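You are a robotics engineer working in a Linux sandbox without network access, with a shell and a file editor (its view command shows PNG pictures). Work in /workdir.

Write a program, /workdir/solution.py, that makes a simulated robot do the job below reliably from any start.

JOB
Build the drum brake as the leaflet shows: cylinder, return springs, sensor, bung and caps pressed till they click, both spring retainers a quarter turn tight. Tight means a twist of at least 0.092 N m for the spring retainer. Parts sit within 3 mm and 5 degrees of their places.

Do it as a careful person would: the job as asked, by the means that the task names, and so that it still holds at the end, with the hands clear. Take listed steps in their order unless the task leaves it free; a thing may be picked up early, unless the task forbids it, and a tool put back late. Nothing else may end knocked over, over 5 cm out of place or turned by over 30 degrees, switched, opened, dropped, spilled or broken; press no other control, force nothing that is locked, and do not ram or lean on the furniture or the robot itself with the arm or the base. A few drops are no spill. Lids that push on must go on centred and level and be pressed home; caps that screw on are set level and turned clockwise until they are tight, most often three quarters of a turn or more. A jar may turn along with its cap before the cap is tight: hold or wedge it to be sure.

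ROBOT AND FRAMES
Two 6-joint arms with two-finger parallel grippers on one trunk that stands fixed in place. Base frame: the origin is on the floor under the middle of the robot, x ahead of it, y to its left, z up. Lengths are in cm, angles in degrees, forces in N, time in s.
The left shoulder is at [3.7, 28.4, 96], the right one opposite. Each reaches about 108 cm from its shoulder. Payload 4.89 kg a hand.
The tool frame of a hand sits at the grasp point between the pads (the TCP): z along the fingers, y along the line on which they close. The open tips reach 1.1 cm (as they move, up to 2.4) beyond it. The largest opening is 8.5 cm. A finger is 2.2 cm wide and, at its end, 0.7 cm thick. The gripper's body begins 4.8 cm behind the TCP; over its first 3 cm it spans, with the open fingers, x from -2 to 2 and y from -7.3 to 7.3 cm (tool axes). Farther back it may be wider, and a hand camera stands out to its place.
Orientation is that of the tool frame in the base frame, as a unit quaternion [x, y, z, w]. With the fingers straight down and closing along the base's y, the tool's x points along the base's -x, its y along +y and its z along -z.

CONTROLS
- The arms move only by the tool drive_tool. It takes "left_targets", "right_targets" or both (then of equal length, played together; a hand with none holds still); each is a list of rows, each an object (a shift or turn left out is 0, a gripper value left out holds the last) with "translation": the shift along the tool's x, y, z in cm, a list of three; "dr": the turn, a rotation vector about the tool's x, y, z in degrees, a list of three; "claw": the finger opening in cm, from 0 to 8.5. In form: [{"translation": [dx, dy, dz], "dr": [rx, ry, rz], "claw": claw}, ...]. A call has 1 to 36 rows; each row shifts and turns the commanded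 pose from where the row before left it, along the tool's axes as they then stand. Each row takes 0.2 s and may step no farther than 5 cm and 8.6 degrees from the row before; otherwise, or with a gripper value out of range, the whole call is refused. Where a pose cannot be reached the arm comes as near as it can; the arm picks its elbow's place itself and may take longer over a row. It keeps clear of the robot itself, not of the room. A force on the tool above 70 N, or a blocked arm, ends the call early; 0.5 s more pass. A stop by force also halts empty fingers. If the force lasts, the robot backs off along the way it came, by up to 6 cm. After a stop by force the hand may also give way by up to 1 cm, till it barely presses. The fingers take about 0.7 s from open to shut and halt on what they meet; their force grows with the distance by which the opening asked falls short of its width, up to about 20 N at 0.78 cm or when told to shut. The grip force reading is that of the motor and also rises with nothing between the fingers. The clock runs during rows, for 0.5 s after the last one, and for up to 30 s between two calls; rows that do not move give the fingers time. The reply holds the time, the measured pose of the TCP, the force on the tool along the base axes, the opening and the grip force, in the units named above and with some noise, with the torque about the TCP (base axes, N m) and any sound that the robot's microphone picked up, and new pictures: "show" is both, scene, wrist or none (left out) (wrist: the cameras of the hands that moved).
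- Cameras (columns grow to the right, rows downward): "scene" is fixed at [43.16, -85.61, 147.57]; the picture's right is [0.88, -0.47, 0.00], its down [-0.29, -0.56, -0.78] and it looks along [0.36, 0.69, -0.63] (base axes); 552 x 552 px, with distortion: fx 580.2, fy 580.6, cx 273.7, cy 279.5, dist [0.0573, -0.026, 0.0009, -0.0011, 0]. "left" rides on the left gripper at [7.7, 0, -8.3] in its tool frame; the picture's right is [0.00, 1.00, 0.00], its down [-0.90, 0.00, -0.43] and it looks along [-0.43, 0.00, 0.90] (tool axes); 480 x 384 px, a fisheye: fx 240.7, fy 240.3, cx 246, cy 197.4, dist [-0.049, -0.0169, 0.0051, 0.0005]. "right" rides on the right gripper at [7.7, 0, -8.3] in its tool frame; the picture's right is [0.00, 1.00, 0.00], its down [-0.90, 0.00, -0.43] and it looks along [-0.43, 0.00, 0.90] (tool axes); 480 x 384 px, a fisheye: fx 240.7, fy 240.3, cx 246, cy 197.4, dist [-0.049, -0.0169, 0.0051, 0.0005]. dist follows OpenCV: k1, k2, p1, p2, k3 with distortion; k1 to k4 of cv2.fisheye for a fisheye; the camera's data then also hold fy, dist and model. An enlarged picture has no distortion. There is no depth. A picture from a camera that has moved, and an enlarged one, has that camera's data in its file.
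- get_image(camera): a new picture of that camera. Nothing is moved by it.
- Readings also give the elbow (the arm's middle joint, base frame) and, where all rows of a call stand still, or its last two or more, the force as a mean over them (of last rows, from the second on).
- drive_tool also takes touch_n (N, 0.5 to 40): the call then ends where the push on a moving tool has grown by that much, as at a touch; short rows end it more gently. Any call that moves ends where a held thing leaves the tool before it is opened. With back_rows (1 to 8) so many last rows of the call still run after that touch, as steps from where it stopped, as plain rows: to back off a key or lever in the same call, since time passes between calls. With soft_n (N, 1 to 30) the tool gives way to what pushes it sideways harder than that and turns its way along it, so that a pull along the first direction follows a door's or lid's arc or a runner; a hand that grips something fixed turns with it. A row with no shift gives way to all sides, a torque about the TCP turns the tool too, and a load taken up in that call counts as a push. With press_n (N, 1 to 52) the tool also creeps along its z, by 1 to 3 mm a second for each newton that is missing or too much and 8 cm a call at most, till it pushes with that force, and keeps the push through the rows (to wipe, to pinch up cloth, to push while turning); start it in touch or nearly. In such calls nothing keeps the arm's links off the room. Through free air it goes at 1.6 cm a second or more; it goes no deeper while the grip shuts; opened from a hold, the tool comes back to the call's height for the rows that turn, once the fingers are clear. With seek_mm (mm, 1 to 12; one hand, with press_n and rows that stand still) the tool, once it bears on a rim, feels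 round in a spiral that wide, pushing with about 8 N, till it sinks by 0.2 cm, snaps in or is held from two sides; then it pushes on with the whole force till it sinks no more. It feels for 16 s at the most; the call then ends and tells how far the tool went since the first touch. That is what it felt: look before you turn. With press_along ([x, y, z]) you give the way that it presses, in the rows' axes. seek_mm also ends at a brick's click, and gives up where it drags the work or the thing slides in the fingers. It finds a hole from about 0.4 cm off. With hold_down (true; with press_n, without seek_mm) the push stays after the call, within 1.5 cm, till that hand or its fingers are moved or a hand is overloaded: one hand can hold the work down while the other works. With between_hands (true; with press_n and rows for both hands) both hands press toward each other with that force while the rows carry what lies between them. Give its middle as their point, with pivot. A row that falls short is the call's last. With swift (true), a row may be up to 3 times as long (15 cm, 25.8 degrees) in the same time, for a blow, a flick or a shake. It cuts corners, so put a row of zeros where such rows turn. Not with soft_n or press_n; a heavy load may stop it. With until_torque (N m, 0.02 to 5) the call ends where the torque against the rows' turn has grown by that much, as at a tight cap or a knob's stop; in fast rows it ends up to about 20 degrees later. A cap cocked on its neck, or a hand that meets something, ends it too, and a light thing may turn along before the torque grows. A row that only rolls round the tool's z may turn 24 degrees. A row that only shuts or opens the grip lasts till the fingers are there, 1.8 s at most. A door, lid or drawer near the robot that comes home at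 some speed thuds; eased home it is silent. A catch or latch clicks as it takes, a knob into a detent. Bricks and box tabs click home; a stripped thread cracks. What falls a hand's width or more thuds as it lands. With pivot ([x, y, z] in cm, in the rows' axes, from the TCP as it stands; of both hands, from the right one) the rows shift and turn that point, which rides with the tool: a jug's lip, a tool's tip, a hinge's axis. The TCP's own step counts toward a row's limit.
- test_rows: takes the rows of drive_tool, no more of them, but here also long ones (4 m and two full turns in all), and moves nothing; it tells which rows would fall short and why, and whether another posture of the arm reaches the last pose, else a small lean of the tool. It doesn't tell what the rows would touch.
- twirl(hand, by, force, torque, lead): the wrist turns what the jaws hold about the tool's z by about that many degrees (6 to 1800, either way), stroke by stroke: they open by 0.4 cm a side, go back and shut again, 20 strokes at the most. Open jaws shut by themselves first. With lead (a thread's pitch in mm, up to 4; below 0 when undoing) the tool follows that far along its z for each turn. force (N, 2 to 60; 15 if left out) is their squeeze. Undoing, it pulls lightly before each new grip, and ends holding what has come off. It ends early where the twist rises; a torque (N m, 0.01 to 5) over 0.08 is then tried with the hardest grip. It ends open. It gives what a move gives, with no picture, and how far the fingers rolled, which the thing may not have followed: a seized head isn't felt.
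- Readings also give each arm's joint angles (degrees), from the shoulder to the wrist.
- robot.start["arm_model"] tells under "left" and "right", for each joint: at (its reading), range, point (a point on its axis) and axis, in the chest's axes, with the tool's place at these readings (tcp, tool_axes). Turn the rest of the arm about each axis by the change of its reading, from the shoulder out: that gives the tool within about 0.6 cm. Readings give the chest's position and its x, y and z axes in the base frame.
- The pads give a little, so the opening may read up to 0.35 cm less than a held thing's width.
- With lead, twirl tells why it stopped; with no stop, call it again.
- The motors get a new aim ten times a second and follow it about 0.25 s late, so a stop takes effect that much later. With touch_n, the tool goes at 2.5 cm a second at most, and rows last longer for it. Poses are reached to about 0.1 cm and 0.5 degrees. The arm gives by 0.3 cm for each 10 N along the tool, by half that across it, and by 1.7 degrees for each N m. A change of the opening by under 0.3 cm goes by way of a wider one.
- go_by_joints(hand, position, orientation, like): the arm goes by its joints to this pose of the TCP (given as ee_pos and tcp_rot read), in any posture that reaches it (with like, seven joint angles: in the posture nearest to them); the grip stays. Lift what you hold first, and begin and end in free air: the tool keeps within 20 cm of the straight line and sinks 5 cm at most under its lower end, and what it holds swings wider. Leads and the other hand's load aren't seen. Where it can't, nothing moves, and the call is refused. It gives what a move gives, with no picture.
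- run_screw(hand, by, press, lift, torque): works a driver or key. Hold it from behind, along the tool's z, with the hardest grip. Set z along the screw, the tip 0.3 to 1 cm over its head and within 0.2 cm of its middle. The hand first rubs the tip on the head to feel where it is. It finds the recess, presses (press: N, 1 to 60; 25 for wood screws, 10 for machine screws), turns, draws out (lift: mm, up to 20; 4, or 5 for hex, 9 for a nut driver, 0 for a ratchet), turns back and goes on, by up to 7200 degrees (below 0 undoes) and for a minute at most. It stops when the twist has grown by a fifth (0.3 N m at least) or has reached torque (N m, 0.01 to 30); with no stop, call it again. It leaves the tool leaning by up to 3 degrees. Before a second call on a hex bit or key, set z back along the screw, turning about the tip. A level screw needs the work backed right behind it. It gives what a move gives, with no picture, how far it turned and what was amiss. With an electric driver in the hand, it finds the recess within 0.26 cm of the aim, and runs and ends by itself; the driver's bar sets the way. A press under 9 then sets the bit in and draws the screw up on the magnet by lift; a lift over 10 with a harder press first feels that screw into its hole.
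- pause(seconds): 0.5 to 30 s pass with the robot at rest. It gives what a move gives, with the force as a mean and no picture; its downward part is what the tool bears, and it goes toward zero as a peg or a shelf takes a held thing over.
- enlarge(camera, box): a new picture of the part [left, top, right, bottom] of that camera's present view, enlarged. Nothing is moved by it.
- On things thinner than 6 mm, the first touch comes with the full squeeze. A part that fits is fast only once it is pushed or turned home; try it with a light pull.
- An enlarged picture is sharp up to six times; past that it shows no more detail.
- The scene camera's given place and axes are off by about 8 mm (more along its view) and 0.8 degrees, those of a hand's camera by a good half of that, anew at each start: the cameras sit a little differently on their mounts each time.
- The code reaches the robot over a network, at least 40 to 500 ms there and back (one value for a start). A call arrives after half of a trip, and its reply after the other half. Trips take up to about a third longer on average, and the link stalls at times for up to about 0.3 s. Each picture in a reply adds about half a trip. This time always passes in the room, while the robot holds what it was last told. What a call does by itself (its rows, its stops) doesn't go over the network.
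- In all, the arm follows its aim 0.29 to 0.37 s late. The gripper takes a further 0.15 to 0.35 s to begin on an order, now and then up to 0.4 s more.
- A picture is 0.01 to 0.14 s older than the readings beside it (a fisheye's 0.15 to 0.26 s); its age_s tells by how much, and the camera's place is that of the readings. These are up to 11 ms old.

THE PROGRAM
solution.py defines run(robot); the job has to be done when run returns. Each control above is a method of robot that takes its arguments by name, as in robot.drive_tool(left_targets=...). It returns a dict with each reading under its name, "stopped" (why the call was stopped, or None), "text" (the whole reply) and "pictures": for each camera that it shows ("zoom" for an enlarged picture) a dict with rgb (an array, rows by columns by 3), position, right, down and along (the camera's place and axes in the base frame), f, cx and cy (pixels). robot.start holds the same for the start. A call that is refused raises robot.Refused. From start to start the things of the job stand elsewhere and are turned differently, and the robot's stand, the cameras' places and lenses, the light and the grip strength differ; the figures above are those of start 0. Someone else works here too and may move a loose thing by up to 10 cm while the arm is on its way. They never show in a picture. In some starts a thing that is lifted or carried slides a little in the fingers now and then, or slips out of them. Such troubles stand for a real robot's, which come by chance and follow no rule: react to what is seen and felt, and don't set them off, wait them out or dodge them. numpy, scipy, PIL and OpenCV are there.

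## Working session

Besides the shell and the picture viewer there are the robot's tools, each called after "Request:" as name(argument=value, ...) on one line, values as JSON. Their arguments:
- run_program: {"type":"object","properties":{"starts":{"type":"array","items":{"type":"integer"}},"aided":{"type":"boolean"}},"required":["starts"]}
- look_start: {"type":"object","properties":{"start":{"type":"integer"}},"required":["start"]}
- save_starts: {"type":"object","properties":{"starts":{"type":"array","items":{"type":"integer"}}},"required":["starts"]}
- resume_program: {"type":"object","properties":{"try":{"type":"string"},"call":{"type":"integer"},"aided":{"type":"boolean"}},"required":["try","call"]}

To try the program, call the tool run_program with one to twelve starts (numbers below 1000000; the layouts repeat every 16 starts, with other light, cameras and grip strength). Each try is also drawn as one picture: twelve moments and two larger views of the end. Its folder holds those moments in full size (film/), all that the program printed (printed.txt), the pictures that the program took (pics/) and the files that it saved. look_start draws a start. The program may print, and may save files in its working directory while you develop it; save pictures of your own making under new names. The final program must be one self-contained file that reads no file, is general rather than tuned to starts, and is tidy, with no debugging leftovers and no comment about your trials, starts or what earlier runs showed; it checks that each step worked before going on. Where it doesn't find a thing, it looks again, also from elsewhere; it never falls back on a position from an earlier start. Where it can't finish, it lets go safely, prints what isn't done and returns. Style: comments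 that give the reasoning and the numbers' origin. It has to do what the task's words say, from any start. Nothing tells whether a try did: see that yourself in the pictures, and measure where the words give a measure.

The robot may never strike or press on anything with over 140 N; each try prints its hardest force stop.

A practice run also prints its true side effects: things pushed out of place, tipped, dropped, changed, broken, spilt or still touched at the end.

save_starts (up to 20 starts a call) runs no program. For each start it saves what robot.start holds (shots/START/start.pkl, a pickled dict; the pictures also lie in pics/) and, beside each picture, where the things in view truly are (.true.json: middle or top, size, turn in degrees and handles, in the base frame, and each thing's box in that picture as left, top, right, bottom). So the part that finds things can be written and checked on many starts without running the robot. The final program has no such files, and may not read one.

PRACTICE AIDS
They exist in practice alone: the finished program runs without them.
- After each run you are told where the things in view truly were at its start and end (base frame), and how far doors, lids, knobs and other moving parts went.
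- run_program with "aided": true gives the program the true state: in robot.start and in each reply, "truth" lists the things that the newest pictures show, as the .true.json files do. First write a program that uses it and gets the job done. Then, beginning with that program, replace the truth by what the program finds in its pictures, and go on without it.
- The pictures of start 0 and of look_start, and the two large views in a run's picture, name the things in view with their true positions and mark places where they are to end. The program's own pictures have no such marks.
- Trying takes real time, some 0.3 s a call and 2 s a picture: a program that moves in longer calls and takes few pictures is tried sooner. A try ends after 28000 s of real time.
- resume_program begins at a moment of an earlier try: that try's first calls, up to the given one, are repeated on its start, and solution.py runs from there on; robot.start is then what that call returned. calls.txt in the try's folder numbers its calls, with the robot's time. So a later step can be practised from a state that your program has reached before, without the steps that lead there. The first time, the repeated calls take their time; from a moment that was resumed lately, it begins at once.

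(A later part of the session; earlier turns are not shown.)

View /workdir/pics/s.png

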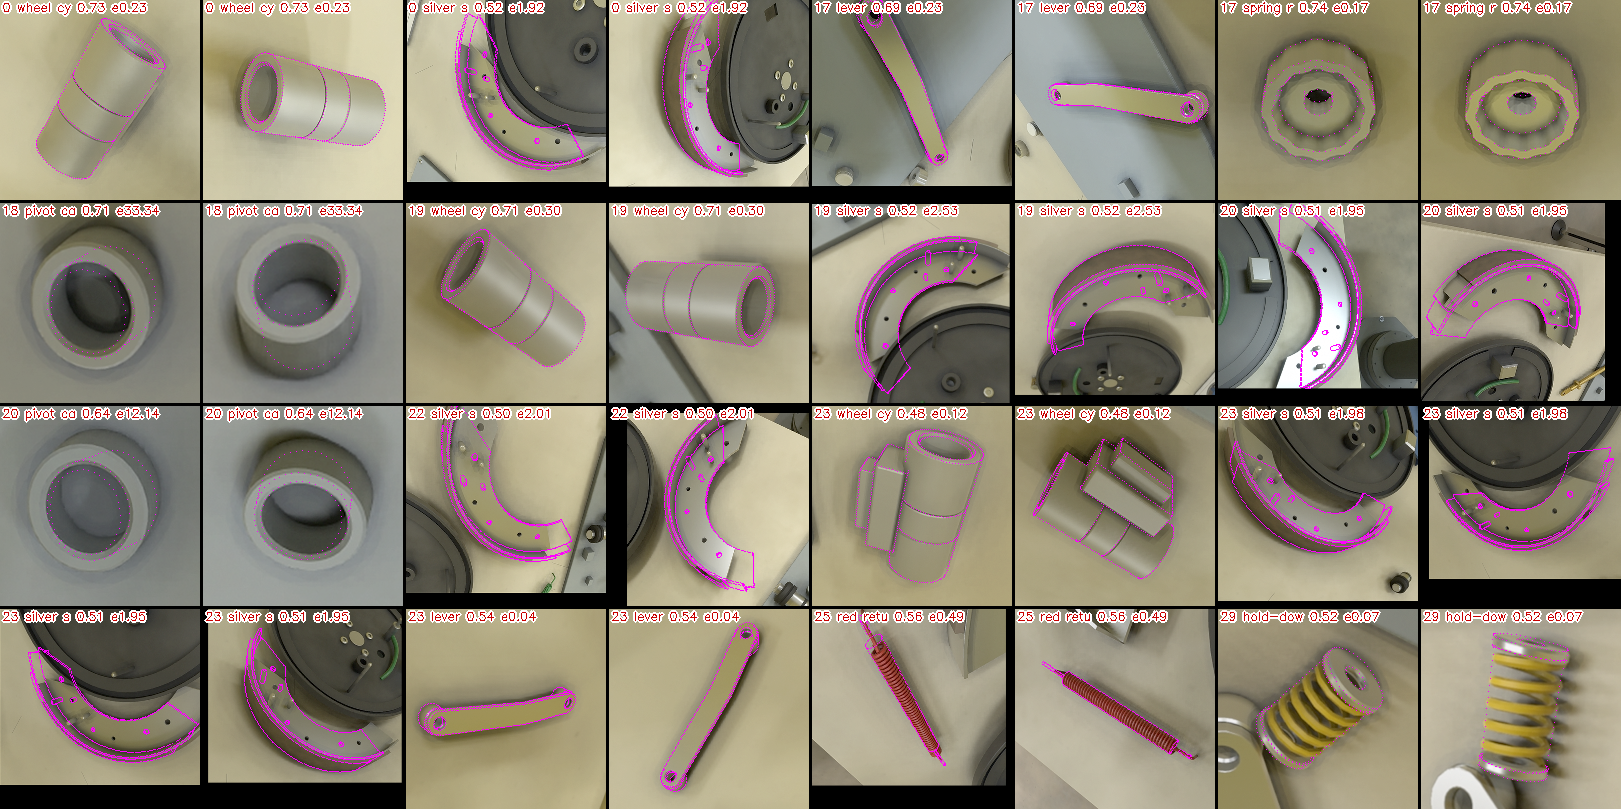

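```bash
cd /workdir; ls; wc -l src/*.py; cat solution.py
```

```text
dev
dv
pics
runs
shots
solution.py
src
start0
  140 src/a_base.py
  255 src/b_solids.py
  154 src/c_shapes.py
  125 src/c_toparts.py
  215 src/d_vision.py
  226 src/e_arm.py
   86 src/f_calibration.py
  100 src/g_search.py
  148 src/h_bench.py
  195 src/i_plans.py
  130 src/j_eyes.py
  177 src/k_work.py
 1951 total
RESUME=None;STOP='strut'
exec(open('/workdir/dev/hook.py').read())
exec(open('/workdir/dev/t_build.py').read())
```

```bash
cd /workdir; cat src/a_base.py src/b_solids.py src/c_shapes.py
```

```text
"""Builds the drum brake of the leaflet with two arms and their hand cameras.

Lengths are in cm, angles in degrees, forces in N. Shapes and seats were measured in enlarged
pictures of the parts; where anything lies is found anew at every start, by fitting these
shapes to the edges in the pictures.
"""
import functools
import itertools
import operator

import cv2
import numpy as np
from scipy import ndimage
from scipy.optimize import least_squares, linprog
from scipy.spatial.distance import cdist
from scipy.spatial.transform import Rotation

X, Y, Z = np.eye(3)


class Trouble(Exception):
    """A step did not work out; the message says what was seen or felt."""


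def first(choices, otherwise):
    for choice in choices:
        return choice
    raise Trouble(otherwise)


# ---------------------------------------------------------------------------- geometry

def norm(v):
    return np.linalg.norm(v, axis=-1)


def dot(a, b):
    return (a * b).sum(-1)


def unit(v):
    v = np.asarray(v, float)
    return v / np.maximum(norm(v), 1e-12)[..., None]


def turn(axis, degrees):
    return cv2.Rodrigues(unit(axis) * np.radians(degrees))[0]


def rotvec(R):
    return Rotation.from_matrix(R).as_rotvec(degrees=True)


def from_rotvec(v):
    return turn(v, norm(v))


def angle(a, b):
    return np.degrees(np.arccos(np.clip(dot(unit(a), unit(b)), -1, 1)))


def heading(v):
    return np.degrees(np.arctan2(v[..., 1], v[..., 0]))


def bearing(degrees):
    """Level unit vectors with these headings."""
    a = np.radians(degrees)
    return np.stack([np.cos(a), np.sin(a), np.zeros_like(a)], -1)


def swing(a, b):
    """The least rotation that takes direction a to direction b."""
    axis = np.cross(a, b)
    if norm(axis) < 1e-9:
        axis = np.cross(a, X if abs(unit(a)[0]) < 0.9 else Y)
    return turn(axis, angle(a, b))


def frame(y, z):
    """Right-handed axes with this z, and y as near to the given one as can be."""
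    x = unit(np.cross(y, z))
    return np.stack(np.broadcast_arrays(x, np.cross(unit(z), x), unit(z)), -1)


def cheapest(costs):
    """The indices of the finite costs, one array for each axis, the lowest cost first."""
    return np.unravel_index(np.argsort(costs, None, kind='stable')[:np.isfinite(costs).sum()], np.shape(costs))


class Pose:
    """A rigid motion, or a stack of them: call it on points, chain it with @."""

    def __init__(self, p=(0, 0, 0), R=np.eye(3)):
        self.p, self.R = np.array(p, float), np.array(R, float)

    def __call__(self, points):
        points = np.asarray(points)
        return points @ self.R.swapaxes(-1, -2) + (self.p[..., None, :] if points.ndim > 1 else self.p)

    def __matmul__(self, other):
        return Pose(self(other.p), self.R @ other.R)

    def __getitem__(self, index):
        return Pose(self.p[index], self.R[index])

    def batches(self):
        """A long stack, a few poses at a time, to spare the memory."""
        return (self[i:i + 100] for i in range(0, len(self.p), 100))

    @property
    def z(self):
        return self.R[..., 2]

    @property
    def inv(self):
        back = self.R.swapaxes(-1, -2)
        return Pose(-dot(back, self.p[..., None, :]), back)

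    def shifted(self, by):
        return Pose(self.p + by, self.R)

    def advanced(self, length):
        return self.shifted(length * self.z)

    def turned(self, R, about):
        return Pose(R @ (self.p - about) + about, R @ self.R)

    def toward(self, other, share):
        return Pose(self.p + share * (other.p - self.p),
                    self.R @ from_rotvec(share * rotvec(self.R.T @ other.R)))

    def gap(self, other):
        """Distance and angle to another pose."""
        return norm(other.p - self.p), norm(rotvec(self.R.T @ other.R))


def stacked(poses):
    """One flat stack out of poses, or of stacks of them."""
    return Pose(np.vstack([pose.p for pose in poses]), np.vstack([pose.R.reshape(-1, 3, 3) for pose in poses]))


# ---------------------------------------------------------------------------- solids

FAR = 1.2    # distances to a solid are known up to here; no clearance that is asked for is larger
CELL = 0.02  # raster of the distance maps


def stations(a, b, step):
    """Evenly spread points on the line from a to b, about a step apart."""
    n = max(1, round(norm(b - a) / step))
    return a + (np.arange(n)[:, None] + 0.5) / n * (b - a)


def edge_rows(points, tangent, normal_a, normal_b):
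    """Edge samples as rows of place, direction and the normals of the two faces that meet."""
    return np.stack(np.broadcast_arrays(points, tangent, normal_a, normal_b), -2).reshape(-1, 4, 3)


class Outline:
    """Signed distance to closed loops in a plane; a loop inside another is a hole."""

    def __init__(self, loops):
        self.low = np.vstack(loops).min(0) - FAR
        size = np.ceil((np.vstack(loops).max(0) + FAR - self.low) / CELL).astype(int) + 2
        mask = np.zeros(size[::-1], np.uint8)
        cv2.fillPoly(mask, [np.round((loop - self.low) / CELL).astype(np.int32) for loop in loops], 1)
        inside, outside = (cv2.distanceTransform(m, cv2.DIST_L2, 5) for m in (mask, 1 - mask))
        # hundredths of a cm fit a byte
        self.map = np.clip((outside - inside + mask) * CELL * 100, -120, 120).astype(np.int8)

    def __call__(self, u, v):
        rows, columns = self.map.shape
        i = np.clip((v - self.low[1]) / CELL + 0.5, 0, rows - 1).astype(int)
        j = np.clip((u - self.low[0]) / CELL + 0.5, 0, columns - 1).astype(int)
        return self.map[i, j] / 100


class Turned:
    """A solid of revolution; its profile of (radius, height) runs out, up and back in."""

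    def __init__(self, profile, at=(0, 0, 0), axis=Z):
        self.profile = np.array(profile, float)
        self.pose = Pose(at, swing(Z, axis))
        r, z = self.profile.T
        self.low, self.high = np.array([-r.max(), -r.max(), z.min()]), np.array([r.max(), r.max(), z.max()])

    def outline(self):
        r, z = self.profile.T
        return Outline([np.c_[np.where(r > 0, r, -FAR), z]])  # the axis is no surface

    def distance(self, p):
        return self.outline(np.hypot(p[:, 0], p[:, 1]), p[:, 2])

    def edges(self, step):
        corners, following = self.profile, np.roll(self.profile, -1, 0)
        runs = unit(following - corners)
        normals = np.c_[runs[:, 1], -runs[:, 0]]

        def spun(rz, degrees):
            return rz[..., :1] * bearing(degrees) + rz[..., 1:] * Z

        for i, (a, b) in enumerate(zip(corners, following)):
            if a[0] > 0:
                around = np.linspace(0, 360, max(6, round(2 * np.pi * a[0] / step)), endpoint=False)
                yield edge_rows(spun(a, around), bearing(around + 90),
                                spun(normals[i - 1], around), spun(normals[i], around))
            if max(a[0], b[0]) > 0 and abs(runs[i, 1]) > 0.05:
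                half = min(15.0, 4 / np.sqrt(max(a[0], b[0])))  # facets within 0.03 mm of round
                around = np.arange(0, 360, 2 * half)
                yield edge_rows(spun(stations(a, b, step)[:, None], around), spun(runs[i], around),
                                spun(normals[i], around - half), spun(normals[i], around + half))


class Slab:
    """A flat solid: an anticlockwise outline with round holes (x, y, radius), between two heights."""

    def __init__(self, loop, bottom, top, holes=(), pose=Pose()):
        self.loops = [np.array(loop, float)] + [arc((x, y), r, 360, 0)[:-1] for x, y, r in holes]
        self.pose = pose
        self.low, self.high = np.r_[self.loops[0].min(0), bottom], np.r_[self.loops[0].max(0), top]

    def outline(self):
        return Outline(self.loops)

    def distance(self, p):
        across = self.outline(p[:, 0], p[:, 1])
        along = np.maximum(self.low[2] - p[:, 2], p[:, 2] - self.high[2])
        return np.where((across > 0) & (along > 0), np.hypot(across, along), np.maximum(across, along))

    def edges(self, step):
        bottom, top = self.low[2] * Z, self.high[2] * Z
        for loop in self.loops:
            corners = np.c_[loop, np.zeros(len(loop))]
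            following = np.roll(corners, -1, 0)
            runs = unit(following - corners)
            normals = np.cross(runs, Z)
            for i, (a, b) in enumerate(zip(corners, following)):
                yield edge_rows(stations(a, b, step) + bottom, runs[i], normals[i], -Z)
                yield edge_rows(stations(a, b, step) + top, runs[i], normals[i], Z)
                yield edge_rows(stations(a + bottom, a + top, step), Z, normals[i - 1], normals[i])


class Box(Slab):
    """A block given by its three spans."""

    def __init__(self, xs, ys, zs, pose=Pose()):
        (x0, x1), (y0, y1) = sorted(xs), sorted(ys)
        super().__init__([(x0, y0), (x1, y0), (x1, y1), (x0, y1)], *sorted(zs), pose=pose)

    def distance(self, p):
        out = np.maximum(self.low - p, p - self.high)
        return norm(np.maximum(out, 0)) + np.minimum(out.max(1), 0)


def arc(centre, radius, first, last):
    step = min(22.0, 10 / np.sqrt(radius))
    degrees = np.linspace(first, last, int(abs(last - first) / step) + 2)
    return centre + radius * bearing(degrees)[:, :2]


def strip(path, half):
    """Outline of a bar with round ends along a path."""
    def one_side(points):
        runs = unit(np.diff(points, axis=0))
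        right = np.c_[runs[:, 1], -runs[:, 0]]
        bends = [p + half * (a + b) / (1 + a @ b) for p, a, b in zip(points[1:], right, right[1:])]
        return bends + list(arc(points[-1], half, heading(right[-1]), heading(right[-1]) + 180))

    path = np.array(path, float)
    return one_side(path) + one_side(path[::-1])


def rod(a, b, radius):
    length = norm(np.subtract(b, a))
    return Turned([(0, 0), (radius, 0), (radius, length), (0, length)], a, np.subtract(b, a))


def peg(x, y, bottom, top, radius):
    """An upright pin with a blunt point."""
    return Turned([(0, bottom), (radius, bottom), (radius, top - 0.25), (0.4 * radius, top), (0, top)], (x, y, 0))


def ring(x, y, bottom, top, inner, outer):
    return Turned([(inner, bottom), (outer, bottom), (outer, top), (inner, top)], (x, y, 0))


def band(inner, outer, first, last):
    """Outline of a piece of a ring."""
    return np.vstack([arc((0, 0), outer, first, last), arc((0, 0), inner, last, first)])


def lattice(*axes):
    return np.stack(np.meshgrid(*axes, indexing='ij'), -1).reshape(-1, len(axes))


def surface(solids, step):
    """Points all over the faces of these solids, at most a step apart."""
    found = []
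    for solid in solids:
        xs, ys, zs = (np.linspace(a, b, int((b - a) / step) + 2) for a, b in zip(solid.low, solid.high))
        for z in zs:
            layer = lattice(xs, ys, [z])
            depth = -solid.distance(layer)
            found.append(solid.pose(layer[(depth > -0.03) & (depth < 0.09)]).astype(np.float32))
    return np.vstack(found)


class Body:
    """A rigid union of solids."""

    def __init__(self, solids, step=0.1):
        self.solids, self.step = solids, step
        corners = np.array([s.pose(list(itertools.product(*zip(s.low, s.high)))) for s in solids])
        self.lows, self.highs = corners.min(1), corners.max(1)
        self.low, self.high = self.lows.min(0), self.highs.max(0)
        self.centre = (self.low + self.high) / 2

    def distance(self, points, reach=FAR):
        """Signed distance of points, cut off at reach."""
        flat = points.reshape(-1, 3)
        result = np.full(len(flat), reach)
        if len(flat):
            columns = np.ascontiguousarray(flat.T)
            close = ((self.lows - reach < columns.max(1)) & (self.highs + reach > columns.min(1))).all(1)
            for i in np.flatnonzero(close):
                near = np.flatnonzero(((columns > self.lows[i, :, None] - reach)
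                                       & (columns < self.highs[i, :, None] + reach)).all(0))
                solid = self.solids[i]
                local = (flat[near] - solid.pose.p) @ solid.pose.R
                result[near] = np.minimum(result[near], solid.distance(local))
        return result.reshape(points.shape[:-1])

    def edges(self):
        rows = []
        for solid in self.solids:
            local = np.vstack(list(solid.edges(self.step))) @ solid.pose.R.T
            local[:, 0] += solid.pose.p
            rows.append(local)
        rows = np.vstack(rows)
        return rows[self.distance(rows[:, 0], 0.0) > -0.03].astype(np.float32)

    def skin(self):
        """Points all over the edges and the round faces, about 2 mm apart."""
        points = self.edges[:, 0].astype(float)
        return points[np.unique(np.round(points / max(0.2, self.step)), axis=0, return_index=True)[1]]

    def shell(self):
        return surface(self.solids, 0.1)

    def core(self):
        """Points spread evenly through the inside."""
        points = np.random.default_rng(0).uniform(self.low, self.high, (40000, 3))
        return points[self.distance(points, 0.0) < -0.03][:4000]

    def radius(self):
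        return norm(self.skin - self.centre).max()

    def hides(self, points, eye, length):
        """Which points this body covers, as seen from eye; the steps are finer than any sheet is thick."""
        steps = np.r_[0.06, 0.14, np.arange(0.25, length, 0.17)]
        rays = points[:, None] + steps[:, None] * unit(eye - points)[:, None]
        return self.distance(rays, 0.0).min(1) < -0.01

    def visible_edges(self, eye, most):
        """Places, directions and weights of the edges seen from eye; creases show less than outlines."""
        place, direction, a, b = self.edges.transpose(1, 0, 2)
        sight = eye - place
        front_a, front_b = (np.einsum('ij,ij->i', n, sight) > 0 for n in (a, b))
        bend = 1 - np.einsum('ij,ij->i', a, b)
        weight = np.where(front_a != front_b, 1.0, front_a * (bend > 0.2) * np.clip(bend, 0.3, 0.7))
        keep = thinned(np.flatnonzero(weight), 2 * most)
        lifted = place[keep] + 0.03 * unit(a[keep] + b[keep])
        keep = thinned(keep[~self.hides(lifted, eye, min(2 * self.radius, 7))], most)
        return place[keep].astype(float), direction[keep].astype(float), weight[keep]

    @functools.lru_cache(maxsize=None)
    def sketch(self, way):
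        """Places and directions of a fixed number of edge points, as seen from far off this way."""
        place, direction, weight = self.visible_edges(self.centre + 40 * unit(way), 250)
        total = np.cumsum(weight * norm(np.cross(direction, unit(way))))
        pick = np.searchsorted(total, (np.arange(60) + 0.5) / 60 * total[-1])
        return np.array([place[pick], direction[pick]])


def thinned(items, most):
    """At most so many of the items; golden-ratio steps keep clear of any period in their order."""
    return items[(np.arange(len(items)) * 0.618034) % 1 * len(items) < most]


# ---------------------------------------------------------------------------- the brake

# The brake's frame is that of the leaflet's top view: its origin is in the middle of the backing
# plate's face, x points to the blue shoe and y to the cylinder. Places on the shoes are those of
# the blue one; the silver one is its mirror image.
SLOT, BOSS, BUNG_HOLE, CABLE_POST = (0, 8.8), (-4.6, -1.4), (0, -4.2), (3.6, -4.6)
HOLD_PIN, STRUT_PIN, PIVOT_PIN = (9.2, -0.8), (7.2, 3.0), (8.4, 4.8)
RED_HOLE, GREEN_HOLE = (6.1, 5.6), (5.2, -6.6)
PLATE_RADIUS, HUB_TOP = 12.5, 0.15
PADS, WEB = 0.3, 2.27    # heights of the pads that bear the shoes, and of a seated shoe's web
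BENCH, TRAY = -3.0, -2.0  # the plate stands on a pedestal
BENCH_FRONT, BENCH_HALF = -22.5, 65


def mirrored(place, side):
    return side * place[0], place[1]


def sided(loop, side):
    """An outline on the blue side (1) or its mirror image (-1), still anticlockwise."""
    return (np.array(loop) * (side, 1))[::side]


def plate_body():
    slot = Slab(arc((0, 0), 12.15, 0, 360)[:-1], -0.4, 0, [(*BUNG_HOLE, 0.67)])
    slot.loops.append(np.array([(-1.25, -0.63), (-1.25, 0.63), (1.25, 0.63), (1.25, -0.63)]) + SLOT)
    cable = [(-3.9, -5.0, 0.3), (-2.2, -5.9, 0.55), (0, -6.2, 0.7), (1.9, -5.8, 0.8), (3.3, -4.9, 0.8)]
    return Body([
        slot, ring(0, 0, -0.4, 0.6, 12.15, PLATE_RADIUS - 0.04), rod((0, 0, 0), (0, 0, HUB_TOP), 1.2),
        *[ring(x, y, 0, 0.22, 0.27, 0.53) for x in (-1.7, 1.7) for y in (-1.7, 1.7)],
        *[Slab(sided(band(10.17, 11.5, -80, 66), side), 0, PADS) for side in (1, -1)],
        *[peg(*mirrored(HOLD_PIN, side), 0, 5.2, 0.2) for side in (1, -1)],
        ring(*BOSS, 0, 1.15, 0.475, 0.98), Box((-1.2, 1.2), (-10.4, -8.4), (0, 2.85)),
        rod((*CABLE_POST, 0), (*CABLE_POST, WEB), 0.6), peg(*CABLE_POST, WEB, 3.52, 0.24),
        *[rod(a, b, 0.3) for a, b in zip(cable, cable[1:])]], step=0.2)


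def trays_body():
    """The two trays that are screwed down beside the plate, with their rests and sockets."""
    rests = [(-40.5, 10.8, 0.4, 0.7, 1.12), (-34.5, 10.8, 0.4, 0.7, 1.12), (-41.8, 5, 0.4, 0.7, 1.12),
             (-33.2, 5, 0.4, 0.7, 1.12), (-44.1, -1, 0.6, 0.8, 1.55), (-30.9, -1, 0.6, 0.8, 1.55),
             (-41, -6.05, 1.7, 0.24, 0.8), (-41, -7.95, 1.7, 0.24, 0.8), (37, 5.4, 0.5, 0.8, 0.85),
             (-44, -13, 0.2, 0.62, 0.95), (-31, -13, 0.2, 0.62, 0.95)]
    for x in (-41.5, -33.5):
        rests += [(x, -11.8, 0.92, 0.2, 1.8), (x, -14.2, 0.92, 0.2, 1.8), (x, -13, 0.92, 1, 0.7)]
    solids = [Box((x - a, x + a), (y - b, y + b), (TRAY, TRAY + h)) for x, y, a, b, h in rests]
    solids += [ring(-32.7, -7, TRAY, TRAY + 1.5, 0.49, 0.78), ring(41.3, 11.2, TRAY, TRAY + 0.82, 0.68, 0.98)]
    for left, right in ((-45.95, -29.05), (29.05, 43.95)):
        solids.append(Box((left, right), (-16.5, 14.35), (BENCH, TRAY)))
        solids += [ring(x, y, TRAY, TRAY + 0.1, 0.15, 0.3) for x in (left + 0.65, right - 0.65) for y in (-15.9, 13.7)]
    return Body(solids, step=0.2)


def shoe_body(side):
    def ends(radius):  # the web is cut off straight, at the anchor and at the piston
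        return -np.degrees(np.arccos(1.25 / radius)), np.degrees(np.arccos(4.5 / radius))

    web = np.vstack([arc((0, 0), 10.75, *ends(10.75)), arc((0, 0), 6.8, *ends(6.8)[::-1])])
    holes = [(*mirrored(at, side), r) for at, r in ((HOLD_PIN, 0.26), (RED_HOLE, 0.3), (GREEN_HOLE, 0.3))]
    top = WEB - PADS
    return Body([Slab(sided(web, side), top - 0.34, top, holes),
                 Slab(sided(band(10.75, 10.98, -78, 62.8), side), 0, 3.56),
                 Slab(sided(band(10.98, 11.4, -66, 52), side), 0.04, 3.53),
                 peg(*mirrored(STRUT_PIN, side), top, 2.87, 0.23),
                 peg(*mirrored(PIVOT_PIN, side), top, 3.88, 0.28)], step=0.15)


def cylinder_body():
    barrel = [(0.97, -2.5), (1.05, -2.6), (1.35, -2.6), (1.35, 2.6), (1.05, 2.6), (0.97, 2.5)]
    return Body([Turned(barrel, (0, 0, 2.9), X), rod((-0.6, 0, 2.9), (0.6, 0, 2.9), 1.35),
                 Box((-1.7, 1.7), (-1, 1), (0.6, 1.8)), Box((-1.2, 1.2), (-0.58, 0.58), (0, 0.7))])


def spring_body(coil, hook):
    solids = [rod((-coil, 0, 0), (coil, 0, 0), 0.51)]
    for s in (1, -1):
        solids += [rod((s * (coil + 0.45), 0, 0), (s * (hook - 0.1), 0, 0), 0.1),
                   rod((s * hook, 0, -0.1), (s * hook, 0, -1.37), 0.1)]
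    return Body(solids)


def strut_body():
    eye = [(5.4, 0.69), (5.4, -0.69), *arc((STRUT_PIN[0], 0), 0.69, -90, 90)]
    return Body([rod((-5.4, 0, 0), (5.4, 0, 0), 0.49), rod((-3.8, 0, 0), (-3.4, 0, 0), 1.0),
                 *[Slab(sided(eye, s), -0.15, 0.15, [(s * STRUT_PIN[0], 0, 0.34)]) for s in (1, -1)]])


def lever_body():
    ends = CABLE_POST, PIVOT_PIN
    return Body([Slab(strip([CABLE_POST, (6.83, 1.1), PIVOT_PIN], 0.71), 0.87, 1.22, [(*at, 0.38) for at in ends]),
                 *[ring(*at, 0, 0.87, 0.38, 0.8) for at in ends]])


def pawl_body():
    pivot, second = mirrored(PIVOT_PIN, -1), mirrored(STRUT_PIN, -1)
    return Body([Slab(strip([second, pivot], 0.75), 0.88, 1.16, [(*second, 0.32), (*pivot, 0.345)]),
                 Slab(strip([(-6.62, 2.56), (-5.32, 1.46), (-3.55, 1.5)], 0.415), 0.88, 1.16),
                 ring(*pivot, 0, 0.88, 0.345, 0.8)])


PISTON_PROFILE = [(0, -1.9), (0.81, -1.9), (0.95, -1.76), (0.95, -1.5), (0.96, -1.5), (0.96, -1.2), (0.95, -1.2),
                  (0.95, 0.11), (1.3, 0.11), (1.3, 0.52), (1.2, 0.62), (1.3, 0.72), (1.3, 1.15), (1.095, 1.31),
                  (0.655, 1.31), (0.655, 1.75), (0.5, 1.9), (0, 1.9)]
BUNG_PROFILE = [(0, 0), (0.53, 0), (0.65, 0.12), (0.65, 0.69), (1, 0.69), (1, 0.94), (0.78, 1.1), (0.65, 1.1),
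                (0.65, 2.2), (0.55, 2.3), (0, 2.3)]
SENSOR_PROFILE = [(0, 0), (0.335, 0), (0.445, 0.11), (0.445, 1.42), (0.79, 1.42), (0.79, 3.05), (0.67, 3.17),
                  (0.59, 3.17), (0.59, 4), (0.41, 4), (0.41, 3.17), (0, 3.17)]
HOLD_DOWN_PROFILE = [(0.26, 0), (0.73, 0), (0.73, 0.15), (0.69, 0.15), (0.69, 2.05), (0.73, 2.05), (0.73, 2.2),
                     (0.26, 2.2)]
RETAINER_PROFILE = [(0.25, 0), (0.976, 0), (0.976, 0.9), (0.79, 0.9), (0.69, 0.53), (0.25, 0.53)]
CAP_PROFILE = [(0.3, 0), (0.745, 0), (0.745, 0.91), (0.635, 1), (0, 1), (0, 0.7), (0.3, 0.7)]

PLATE, TRAYS = plate_body(), trays_body()
BRAKE_TOP = Body([rod(5.4 * Z, 5.45 * Z, PLATE_RADIUS)])
# The leaflet's stand, from the middle of its lower edge: a tent 42 cm wide whose face leans back by
# 30 degrees. The body is a centimetre larger, as its printed frame may be taken for its edge.
LEAFLET_HALF, LEAFLET_SLOPE = 21, turn(X, 60)
LEAFLET = Body([Box((-22, 22), (-1, 31), (0.9, 1), Pose(R=LEAFLET_SLOPE)), Box((-22, 22), (14, 21), (27, 27.1))], step=0.5)


# ---------------------------------------------------------------------------- the hand

PAD_HALF = 1.1


def tip_reach(opening):
    """How far the tips stand out beyond the TCP: the fingers swing on links of 5.7 cm."""
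    return 2.4 - 5.715 + np.sqrt(5.715 ** 2 - (opening / 2 - 0.6) ** 2)


class Hand:
    """The gripper at some opening, in the tool's frame."""

    def __init__(self, opening):
        tip, half = tip_reach(opening), opening / 2

        def pair(wide, outer, first, last, inner=0.0):
            return [Box((-wide, wide), (s * (half + inner), s * (half + outer)), (tip - last, tip - first)) for s in (1, -1)]

        fingers = pair(PAD_HALF, 0.7, 0, 3.8) + pair(0.72, 1.2, 0.62, 1, 0.7) + pair(0.72, 1.33, 1, 3.9, 0.7)
        rest = pair(1.5, 2.9, 3.9, 6.5) + [
            Box((-2, 2), (-half - 4, half + 4), (-5.5, tip - 6.3)), Box((-2, 2), (-7.3, 7.3), (-9.5, -5.5)),
            Box((-5.5, 4), (-4, 4), (-14, -8.3)), Box((4, 10), (-1.5, 1.5), (-11.5, -8.3))]
        self.whole = Body(fingers + rest)
        self.body = Body(fingers + rest[:-2])  # what may stand in a camera's way
        self.fingers, self.rest = surface(fingers, 0.38), surface(rest, 1.2)
        self.corners = surface(fingers, 9)


@functools.lru_cache(maxsize=None)
def hand_at(opening):
    return Hand(opening)
```

```bash
cd /workdir; cat src/c_toparts.py src/d_vision.py
```

```text
# ---------------------------------------------------------------------------- the parts

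class Grip:
    """Two opposite faces of a part, width apart across the closing way, that the pads meet along the line from a to b."""

    def __init__(self, a, b, closing, width, cost=0.0):
        self.a, self.b, self.closing = np.array(a, float), np.array(b, float), unit(closing)
        self.width, self.cost = width, cost


class Kind:
    """A kind of part. It goes into a seat against its own z, and is guided over the last depth cm.

    ups are the directions, in its own frame, that can point up when it lies on a level.
    """

    def __init__(self, name, body, seats, depth, grips, ups, flip=None, tint=None, clicks=False):
        self.name, self.body, self.seats, self.depth, self.grips = name, body, seats, depth, grips
        self.rests, self.tint, self.clicks = [swing(up, Z) for up in ups], tint, clicks
        self.round = len(body.solids) == 1
        self.bar = body.high[0] > 5 * body.high[1]
        # the turns that leave the part looking the same
        spins = [Pose(R=turn(Z, a)) for a in range(0, 360, 15 if self.round else 360)]
        self.turns = spins + ([] if flip is None else [s @ Pose().turned(turn(flip, 180), body.centre) for s in spins])

    def balance(self):
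        middle = self.body.core.mean(0)
        return middle * Z if self.round else middle

    def lying(self, rest):
        """The pose of the part on the level z = 0, with its middle over the origin."""
        return Pose(-np.r_[(rest @ self.body.centre)[:2], (self.body.skin @ rest[2]).min()], rest)

    def oddness(self, pose):
        """What is taken off a score where the part would not lie the usual way up. Round bars lie anyhow."""
        return 0.1 * (not self.bar and min(angle(t.R @ self.rests[0][2], pose.R[2]) for t in self.turns[::2]) > 35)

    def like(self, pose, other):
        """Of the poses that look like this one, the nearest to the other."""
        best = min((pose @ t for t in self.turns), key=lambda same: same.gap(other)[1])
        return Pose(best.p, swing(other.z, best.z) @ other.R) if self.round else best

    def offset(self, pose, other):
        """How far a part's middle is from where the other pose has it, and by how much it is turned."""
        return norm(pose(self.body.centre) - other(self.body.centre)), self.like(pose, other).gap(other)[1]

    def alike(self, pose, other, length, degrees):
        return norm(pose(self.body.centre) - other(self.body.centre)) < length and self.offset(pose, other)[1] < degrees


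def turned_kind(name, profile, seats, depth, bands, ups, **more):
    grips = [Grip((0, 0, low), (0, 0, high), Y, 2 * radius, *cost) for low, high, radius, *cost in bands]
    return Kind(name, Body([Turned(profile)]), seats, depth, grips, ups, **more)


def round_grips(first, last, radius, height=0.0):
    """Grips from all sides of a round bar along x."""
    return [Grip((first, 0, height), (last, 0, height), turn(X, roll) @ Y, 2 * radius) for roll in range(0, 180, 15)]


def flat_grips(a, b, width):
    """Grips on a strip of the pawl or the lever: by its edges, the same for one that lies on its back, by its faces."""
    a, b = np.array([(*a, 1.03), (*b, 1.03)])
    across = np.cross(Z, b - a)
    return [Grip(a, b, across, width), Grip(a - 0.24 * Z, b - 0.24 * Z, across, width, cost=2), Grip(a, b, Z, 0.32)]


def shoe_grips(side):
    """From the web's inner edge across to the lining; or, where that edge is covered, on the rim alone."""
    grips = []
    for degrees in range(-58, 47, 4):
        out = bearing(degrees) * (side, 1, 1)
        grips += [Grip(9.05 * out + 1.2 * Z, 9.05 * out + 2.4 * Z, out, 4.7),
                  Grip(11.05 * out + 2.3 * Z, 11.05 * out + 3.5 * Z, out, 0.7, cost=3)]
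    return grips


def both_sides(place, height):
    return [Pose((*mirrored(place, side), height)) for side in (-1, 1)]


def rolls(*degrees):
    return [turn(X, roll) @ Z for roll in degrees]


def shoe_kind(name, side, tint):
    return Kind(name, shoe_body(side), [Pose(PADS * Z)], 3.3, shoe_grips(side), [Z, -Z], tint=tint)


def spring_kind(tint, coil, hole):
    return Kind(f'{tint} return spring', spring_body(coil, hole[0]), [Pose((0, hole[1], WEB + 0.55))], 0.82,
                round_grips(-coil, coil, 0.52), rolls(80, 40, 130, 180), flip=Z, tint=tint, clicks=True)


CYLINDER = Kind('wheel cylinder', cylinder_body(), [Pose((*SLOT, -0.6))], 0.6,
                round_grips(-2.6, 2.6, 1.35, 2.9) + [Grip((0, -1.2, 2.9), (0, 1.2, 2.9), X, 5.2, cost=1)],
                [Z, (0, 0.99, 0.16), X], flip=Z, clicks=True)
PISTON = turned_kind('piston', PISTON_PROFILE, [Pose((2.5 * s, SLOT[1], 2.3), turn(Y, 90 * s)) for s in (-1, 1)], 2.0,
                     [(0.11, 1.15, 1.3)], [(0.98, 0, 0.18), Z, -Z], tint='black')
BUNG = turned_kind('bung', BUNG_PROFILE, [Pose((*BUNG_HOLE, -0.69))], 0.69, [(1.1, 2.2, 0.65), (0.1, 0.69, 0.65, 2)],
                   [Z, (0.96, 0, -0.27), (0.85, 0, 0.52), -Z], clicks=True)
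SENSOR = turned_kind('sensor', SENSOR_PROFILE, [Pose((*BOSS, 1.15 - 1.42))], 1.42, [(1.45, 3.05, 0.79)],
                     [Z, X, -Z], tint='orange', clicks=True)
SHOES = shoe_kind('blue shoe', 1, 'blue'), shoe_kind('silver shoe', -1, None)
STRUT = Kind('strut', strut_body(), [Pose((0, STRUT_PIN[1], WEB + 0.15))], 0.9, round_grips(-3.3, 5.4, 0.49),
             [up - 0.05 * X for up in rolls(0, 45, -45, 90)], flip=X, tint='yellow')
RED_SPRING, GREEN_SPRING = spring_kind('red', 4.8, RED_HOLE), spring_kind('green', 3.47, GREEN_HOLE)
HOLD_DOWN = turned_kind('hold-down spring', HOLD_DOWN_PROFILE, both_sides(HOLD_PIN, WEB), 2.93, [(0, 2.2, 0.72)],
                        [Z, X], flip=X, tint='yellow')
RETAINER = turned_kind('spring retainer', RETAINER_PROFILE, both_sides(HOLD_PIN, WEB + 2.2), 0.73, [(0, 0.9, 0.97)],
                       [Z, X, -Z])
PAWL = Kind('pawl', pawl_body(), [Pose(WEB * Z)], 1.91,
            flat_grips((-7.2, 3.0), (-8.4, 4.8), 1.55) + flat_grips((-5.32, 1.46), (-3.55, 1.5), 0.83),
            [(-0.09, 0.16, 0.98), (-0.62, -0.79, 0), (0.82, 0.57, 0), -Z], tint='yellow')
LEVER = Kind('lever', lever_body(), [Pose(WEB * Z)], 1.91,
             flat_grips(CABLE_POST, (6.83, 1.1), 1.42) + flat_grips((6.83, 1.1), PIVOT_PIN, 1.42),
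             [Z, (0.86, -0.44, -0.26), (-0.87, 0.44, 0.22), -Z])
CAP = turned_kind('pivot cap', CAP_PROFILE, both_sides(PIVOT_PIN, WEB + 1.22), 0.7, [(0, 0.91, 0.745)],
                  [Z, X, -Z], clicks=True)

# In the leaflet's order.
KINDS = [CYLINDER, PISTON, BUNG, SENSOR, *SHOES, STRUT, RED_SPRING, GREEN_SPRING, HOLD_DOWN, RETAINER, PAWL, LEVER, CAP]


# ---------------------------------------------------------------------------- pictures

class View:
    """A picture with the pose of its camera."""

    def __init__(self, picture, eye):
        self.rgb, self.eye = picture.get('rgb'), eye
        self.f = np.array([picture['f'], picture.get('fy', picture['f'])])
        self.c = np.array([picture['cx'], picture['cy']])
        self.fisheye = picture['dist'] if picture.get('model') == 'fisheye' else None
        self.tool = None   # the pose of the hand that took it
        self.cast = None   # the chroma of the bench's beige as this camera shows it
        self.screens = []  # (body, pose) of the hands, which may stand in the line of sight

    def project(self, points):
        local = (np.asarray(points) - self.eye.p) @ self.eye.R
        if self.fisheye is None:
            return local[..., :2] / np.maximum(local[..., 2:], 0.1) * self.f + self.c
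        off = np.maximum(norm(local[..., :2]), 1e-9)
        theta = np.arctan2(off, local[..., 2])
        bent = theta * np.polyval([*self.fisheye[::-1], 1], theta ** 2)
        return local[..., :2] * (bent / off)[..., None] * self.f + self.c

    def ray(self, pixels):
        flat = (np.asarray(pixels) - self.c) / self.f
        return unit(np.concatenate([flat, np.ones_like(flat[..., :1])], -1) @ self.eye.R.T)

    def on_level(self, pixels, height):
        ray = self.ray(pixels)
        return self.eye.p + ray * (height - self.eye.p[2]) / ray[..., 2:]

    def shows(self, points, border=3):
        pixels = self.project(points)
        return ((pixels > border) & (pixels < np.array(self.rgb.shape[1::-1]) - 1 - border)).all(-1)

    def pixel_size(self, point):
        return (point - self.eye.p) @ self.eye.R[:, 2] / self.f[0]

    def sample(self, image, points):
        """Values of an image of this view at a two-dimensional array of points."""
        return cv2.remap(image, self.project(points).astype(np.float32), None, cv2.INTER_LINEAR)

    def field(self):
        return edge_field(self.rgb)

    def tints(self):
        """For each pixel, the place of its colour in TINTS. The bounds lie halfway between the parts' colours."""
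        rgb = cv2.GaussianBlur(self.rgb, (0, 0), 0.8)
        red, yellow = np.moveaxis(chroma(rgb) - self.cast, -1, 0)
        glaring = rgb[..., 0] > 235
        return np.select([red - yellow > 0.5, red > 0.33, (red < -0.3) & (yellow > 0), red + yellow < -0.38,
                          yellow > 0.29 - 0.25 * glaring, rgb.max(2) < 0.42 * np.percentile(rgb[::9, ::9], 80)],
                         range(1, len(TINTS))).astype(np.uint8)

    def tint_match(self, kind, pose):
        """From 0 to 1, how well the colours within the outline suit this kind; for a stack of poses too."""
        pixels = self.project(pose(kind.body.core[:60])).round().astype(int)
        seen = self.tints[np.clip(pixels[..., 1], 0, len(self.tints) - 1), np.clip(pixels[..., 0], 0, len(self.tints) - 1)]
        plain = (seen == 0) | (seen >= TINTS.index('yellow'))  # bare steel mirrors a yellow wall or a dark hand
        own = seen == TINTS.index(kind.tint) if kind.tint else plain
        return np.minimum(own.mean(-1) / (0.2 if kind.round and kind.tint else 0.6), 1) * (own | plain).mean(-1)

    def explained(self, kind, pose):
        """The share of the picture's edges within a part's outline that its shape, or its coil, accounts for."""
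        body = kind.body
        pixel = self.pixel_size(pose(body.centre))
        inside, edges = (self.project(pose(p)).round().astype(int)
                         for p in (body.core, body.visible_edges(pose.inv(self.eye.p), 1000)[0]))
        low, high = np.clip([edges.min(0), edges.max(0) + 1], 0, len(self.rgb))
        if (high - low).min() < 5:
            return 1.0

        def within(pixels, length):
            blank = np.ones((high - low)[::-1], np.uint8)
            blank[tuple((pixels[((pixels >= low) & (pixels < high)).all(1)] - low).T[::-1])] = 0
            return cv2.distanceTransform(blank, cv2.DIST_L2, 3) < length

        window = np.s_[low[1]:high[1], low[0]:high[0]]
        strength = np.clip(norm(self.field[window]) - 1.5, 0, 4) * within(inside, 0.1 / pixel)
        known = within(edges, max(0.09 / pixel, 1.6))
        if kind.tint:
            known |= within(np.argwhere(self.tints[window].T == TINTS.index(kind.tint)) + low, max(0.09 / pixel, 1.6))
        faint = 1.5 / pixel
        return (strength[known].sum() + faint) / (strength.sum() + faint)


TINTS = [None, 'red', 'orange', 'green', 'blue', 'yellow', 'black']


def chroma(rgb):
    """Red over green and green over blue, as logarithms."""
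    return -np.diff(np.log(rgb + np.float32(10)))


def edge_field(rgb, shown=..., blur=1.1):
    """Colour edges as vectors at twice the gradient's angle; a length of 1 is a just clear edge.

    The logarithm makes the contrast independent of the exposure. Most of any picture is plain,
    so the median gradient tells its grain.
    """
    image = cv2.GaussianBlur(np.log(rgb.astype(np.float32) + 30), (0, 0), blur)
    gx, gy = cv2.Scharr(image, -1, 1, 0, scale=1 / 32), cv2.Scharr(image, -1, 0, 1, scale=1 / 32)
    third = np.full((1, 3), 1 / 3, np.float32)
    a, b = cv2.transform(gx * gx - gy * gy, third), cv2.transform(2 * gx * gy, third)
    slope = np.sqrt(cv2.magnitude(a, b)) + 1e-9
    clear = max(0.008, 4 * float(np.median(slope[shown][::7])))
    return cv2.merge([a, b]) / (slope * clear)[..., None]


def variants(kind, pose):
    """Poses that a fit would not find its way to from this one: slid, rolled, tipped, or turned end for end."""
    tipped = [turn(way, degrees) for degrees in (20, 45) for way in bearing(np.arange(0, 360, 60) + degrees)]
    if kind.bar:
        return ([pose @ Pose(R=turn(X, roll)) for roll in range(0, 360, 20)] + [pose @ Pose(R=turn(Z, 180))]
                + [pose @ Pose(along * X) for along in (-1.2, -0.6, 0.6, 1.2)])
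    if kind in SHOES:
        return [pose @ Pose(R=turn(Z, degrees)) for degrees in (0, -4, 4, -8, 8, -12, 12, -16, 16)]
    if kind.round:
        tipped += [turn(X, 180) @ R for R in [np.eye(3), *tipped[6:]]]
    else:
        tipped = [turn(kind.grips[0].b - kind.grips[0].a, roll) for roll in (-45, -20, 20, 45)] + tipped[:6]
    return [pose] + [pose @ Pose().turned(R, kind.body.centre) for R in tipped]


class Probes:
    """Short search lines across a body's edges in one view, with the picture edges they cross."""

    def __init__(self, body, pose, view, reach, screens, most):
        eye = view.eye.p
        place, direction, weight = body.visible_edges(pose.inv(eye), most)
        points, direction = pose(place), direction @ pose.R.T
        across = np.cross(direction, unit(points - eye))
        self.wanted = weight @ norm(across)
        keep = view.shows(points) & (norm(across) > 0.25)
        for other, where in [*screens, *view.screens]:
            keep[keep] = ~other.hides(where.inv(points[keep]), where.inv(eye), 9)
        self.place, self.start = place[keep], points[keep]
        self.weight, self.across = (weight * norm(across))[keep], unit(across[keep])
        self.pixel = view.pixel_size(pose(body.centre))
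        count = int(np.clip(reach / self.pixel, 4, 30))
        shifts = np.linspace(-reach, reach, 2 * count + 1)
        self.shift = np.tile(shifts[1:-1], (len(self.start), 1))
        self.strength = np.zeros_like(self.shift)
        if not keep.any():
            return
        run = unit(view.project(self.start + 0.01 * direction[keep]) - view.project(self.start))
        doubled = np.c_[run[:, 1] ** 2 - run[:, 0] ** 2, -2 * run[:, 0] * run[:, 1]]
        field = view.sample(view.field, self.start[:, None] + shifts[:, None] * self.across[:, None])
        size = norm(field) + 1e-6
        profile = size * np.maximum(np.einsum('ijk,ik->ij', field, doubled) / size, 0) ** 3
        before, here, after = profile[:, :-2], profile[:, 1:-1], profile[:, 2:]
        peak = (here > before) & (here >= after)
        self.shift += peak * (after - before) / np.maximum(2 * here - before - after, 1e-6) * reach / count / 2
        self.strength = peak * here

    def match(self, pose, spread):
        """For each line: how far off the picture's edge is, how much that counts, and how well it is met."""
        spread = max(spread, 1.1 * self.pixel)
        off = self.shift - np.einsum('ij,ij->i', pose(self.place) - self.start, self.across)[:, None]
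        near = np.exp(-0.5 * (off / spread) ** 2)
        clear = self.strength ** 2 / (1 + self.strength ** 2)
        pull = near * clear * np.sqrt(np.minimum(self.strength, 9))  # of two edges, prefer the stronger
        total = pull.sum(1)
        return (pull * off).sum(1) / (total + 1e-9), self.weight * total / (total + 0.25), (near * clear).max(1)


class Fit:
    """The pose near a guess at which a body's edges lie best on those of the views.

    score is the share of the expected edges that the pictures show, weakest the same for the
    worst view, seen the share that nothing hides. belief is (pose, axes, give): a pose that is
    known beforehand, to within so many cm and degrees along and about these axes.
    """

    def __init__(self, body, pose, views, reaches=(0.4, 0.15, 0.08), screens=(), belief=None, most=200):
        for reach in reaches:
            self.probes = [Probes(body, pose, view, reach, screens, most) for view in views]
            for spread in np.geomspace(reach / 2, reach / 6, 5):
                pose = self.improved(body, pose, spread, belief)
        self.pose, self.centre = pose, body.centre
        met = np.array([p.match(pose, 0.03)[2] @ p.weight for p in self.probes])
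        weight = np.array([p.weight.sum() for p in self.probes])
        self.score = met.sum() / (weight.sum() + 1)
        self.weakest = ((met + 3 * self.score) / (weight + 3)).min()
        self.seen = weight.sum() / sum(p.wanted for p in self.probes)

    def misfit(self, pose):
        """Six numbers whose squares add up to how much worse the edges would lie at that pose."""
        off = np.r_[pose(self.centre) - self.pose(self.centre), np.radians(rotvec(pose.R @ self.pose.R.T))]
        return off @ np.linalg.cholesky(self.normal)

    def improved(self, body, pose, spread, belief):
        """One Gauss-Newton step; a little damping stills what the views leave open."""
        centre = pose(body.centre)
        normal = np.diag([0.1] * 3 + [0.02] * 3)
        target = np.zeros(6)
        for probes in self.probes:
            off, weight, _ = probes.match(pose, spread)
            rows = np.c_[probes.across, np.cross(pose(probes.place) - centre, probes.across)]
            normal += rows.T @ (rows * weight[:, None])
            target += rows.T @ (off * weight)
        self.normal = normal.copy()
        if belief:
            known, axes, give = belief
            # edge errors go together along an edge, so one sample counts as good to only 1 mm
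            rows = np.kron(np.eye(2), axes.T) * (0.1 / np.r_[give[:3], np.radians(give[3:])])[:, None]
            off = np.r_[known(body.centre) - centre, np.radians(rotvec(known.R @ pose.R.T))]
            normal += rows.T @ rows
            target += rows.T @ rows @ off
        step = np.linalg.solve(normal, target)
        return pose.turned(from_rotvec(np.degrees(step[3:])), centre).shifted(step[:3])
```

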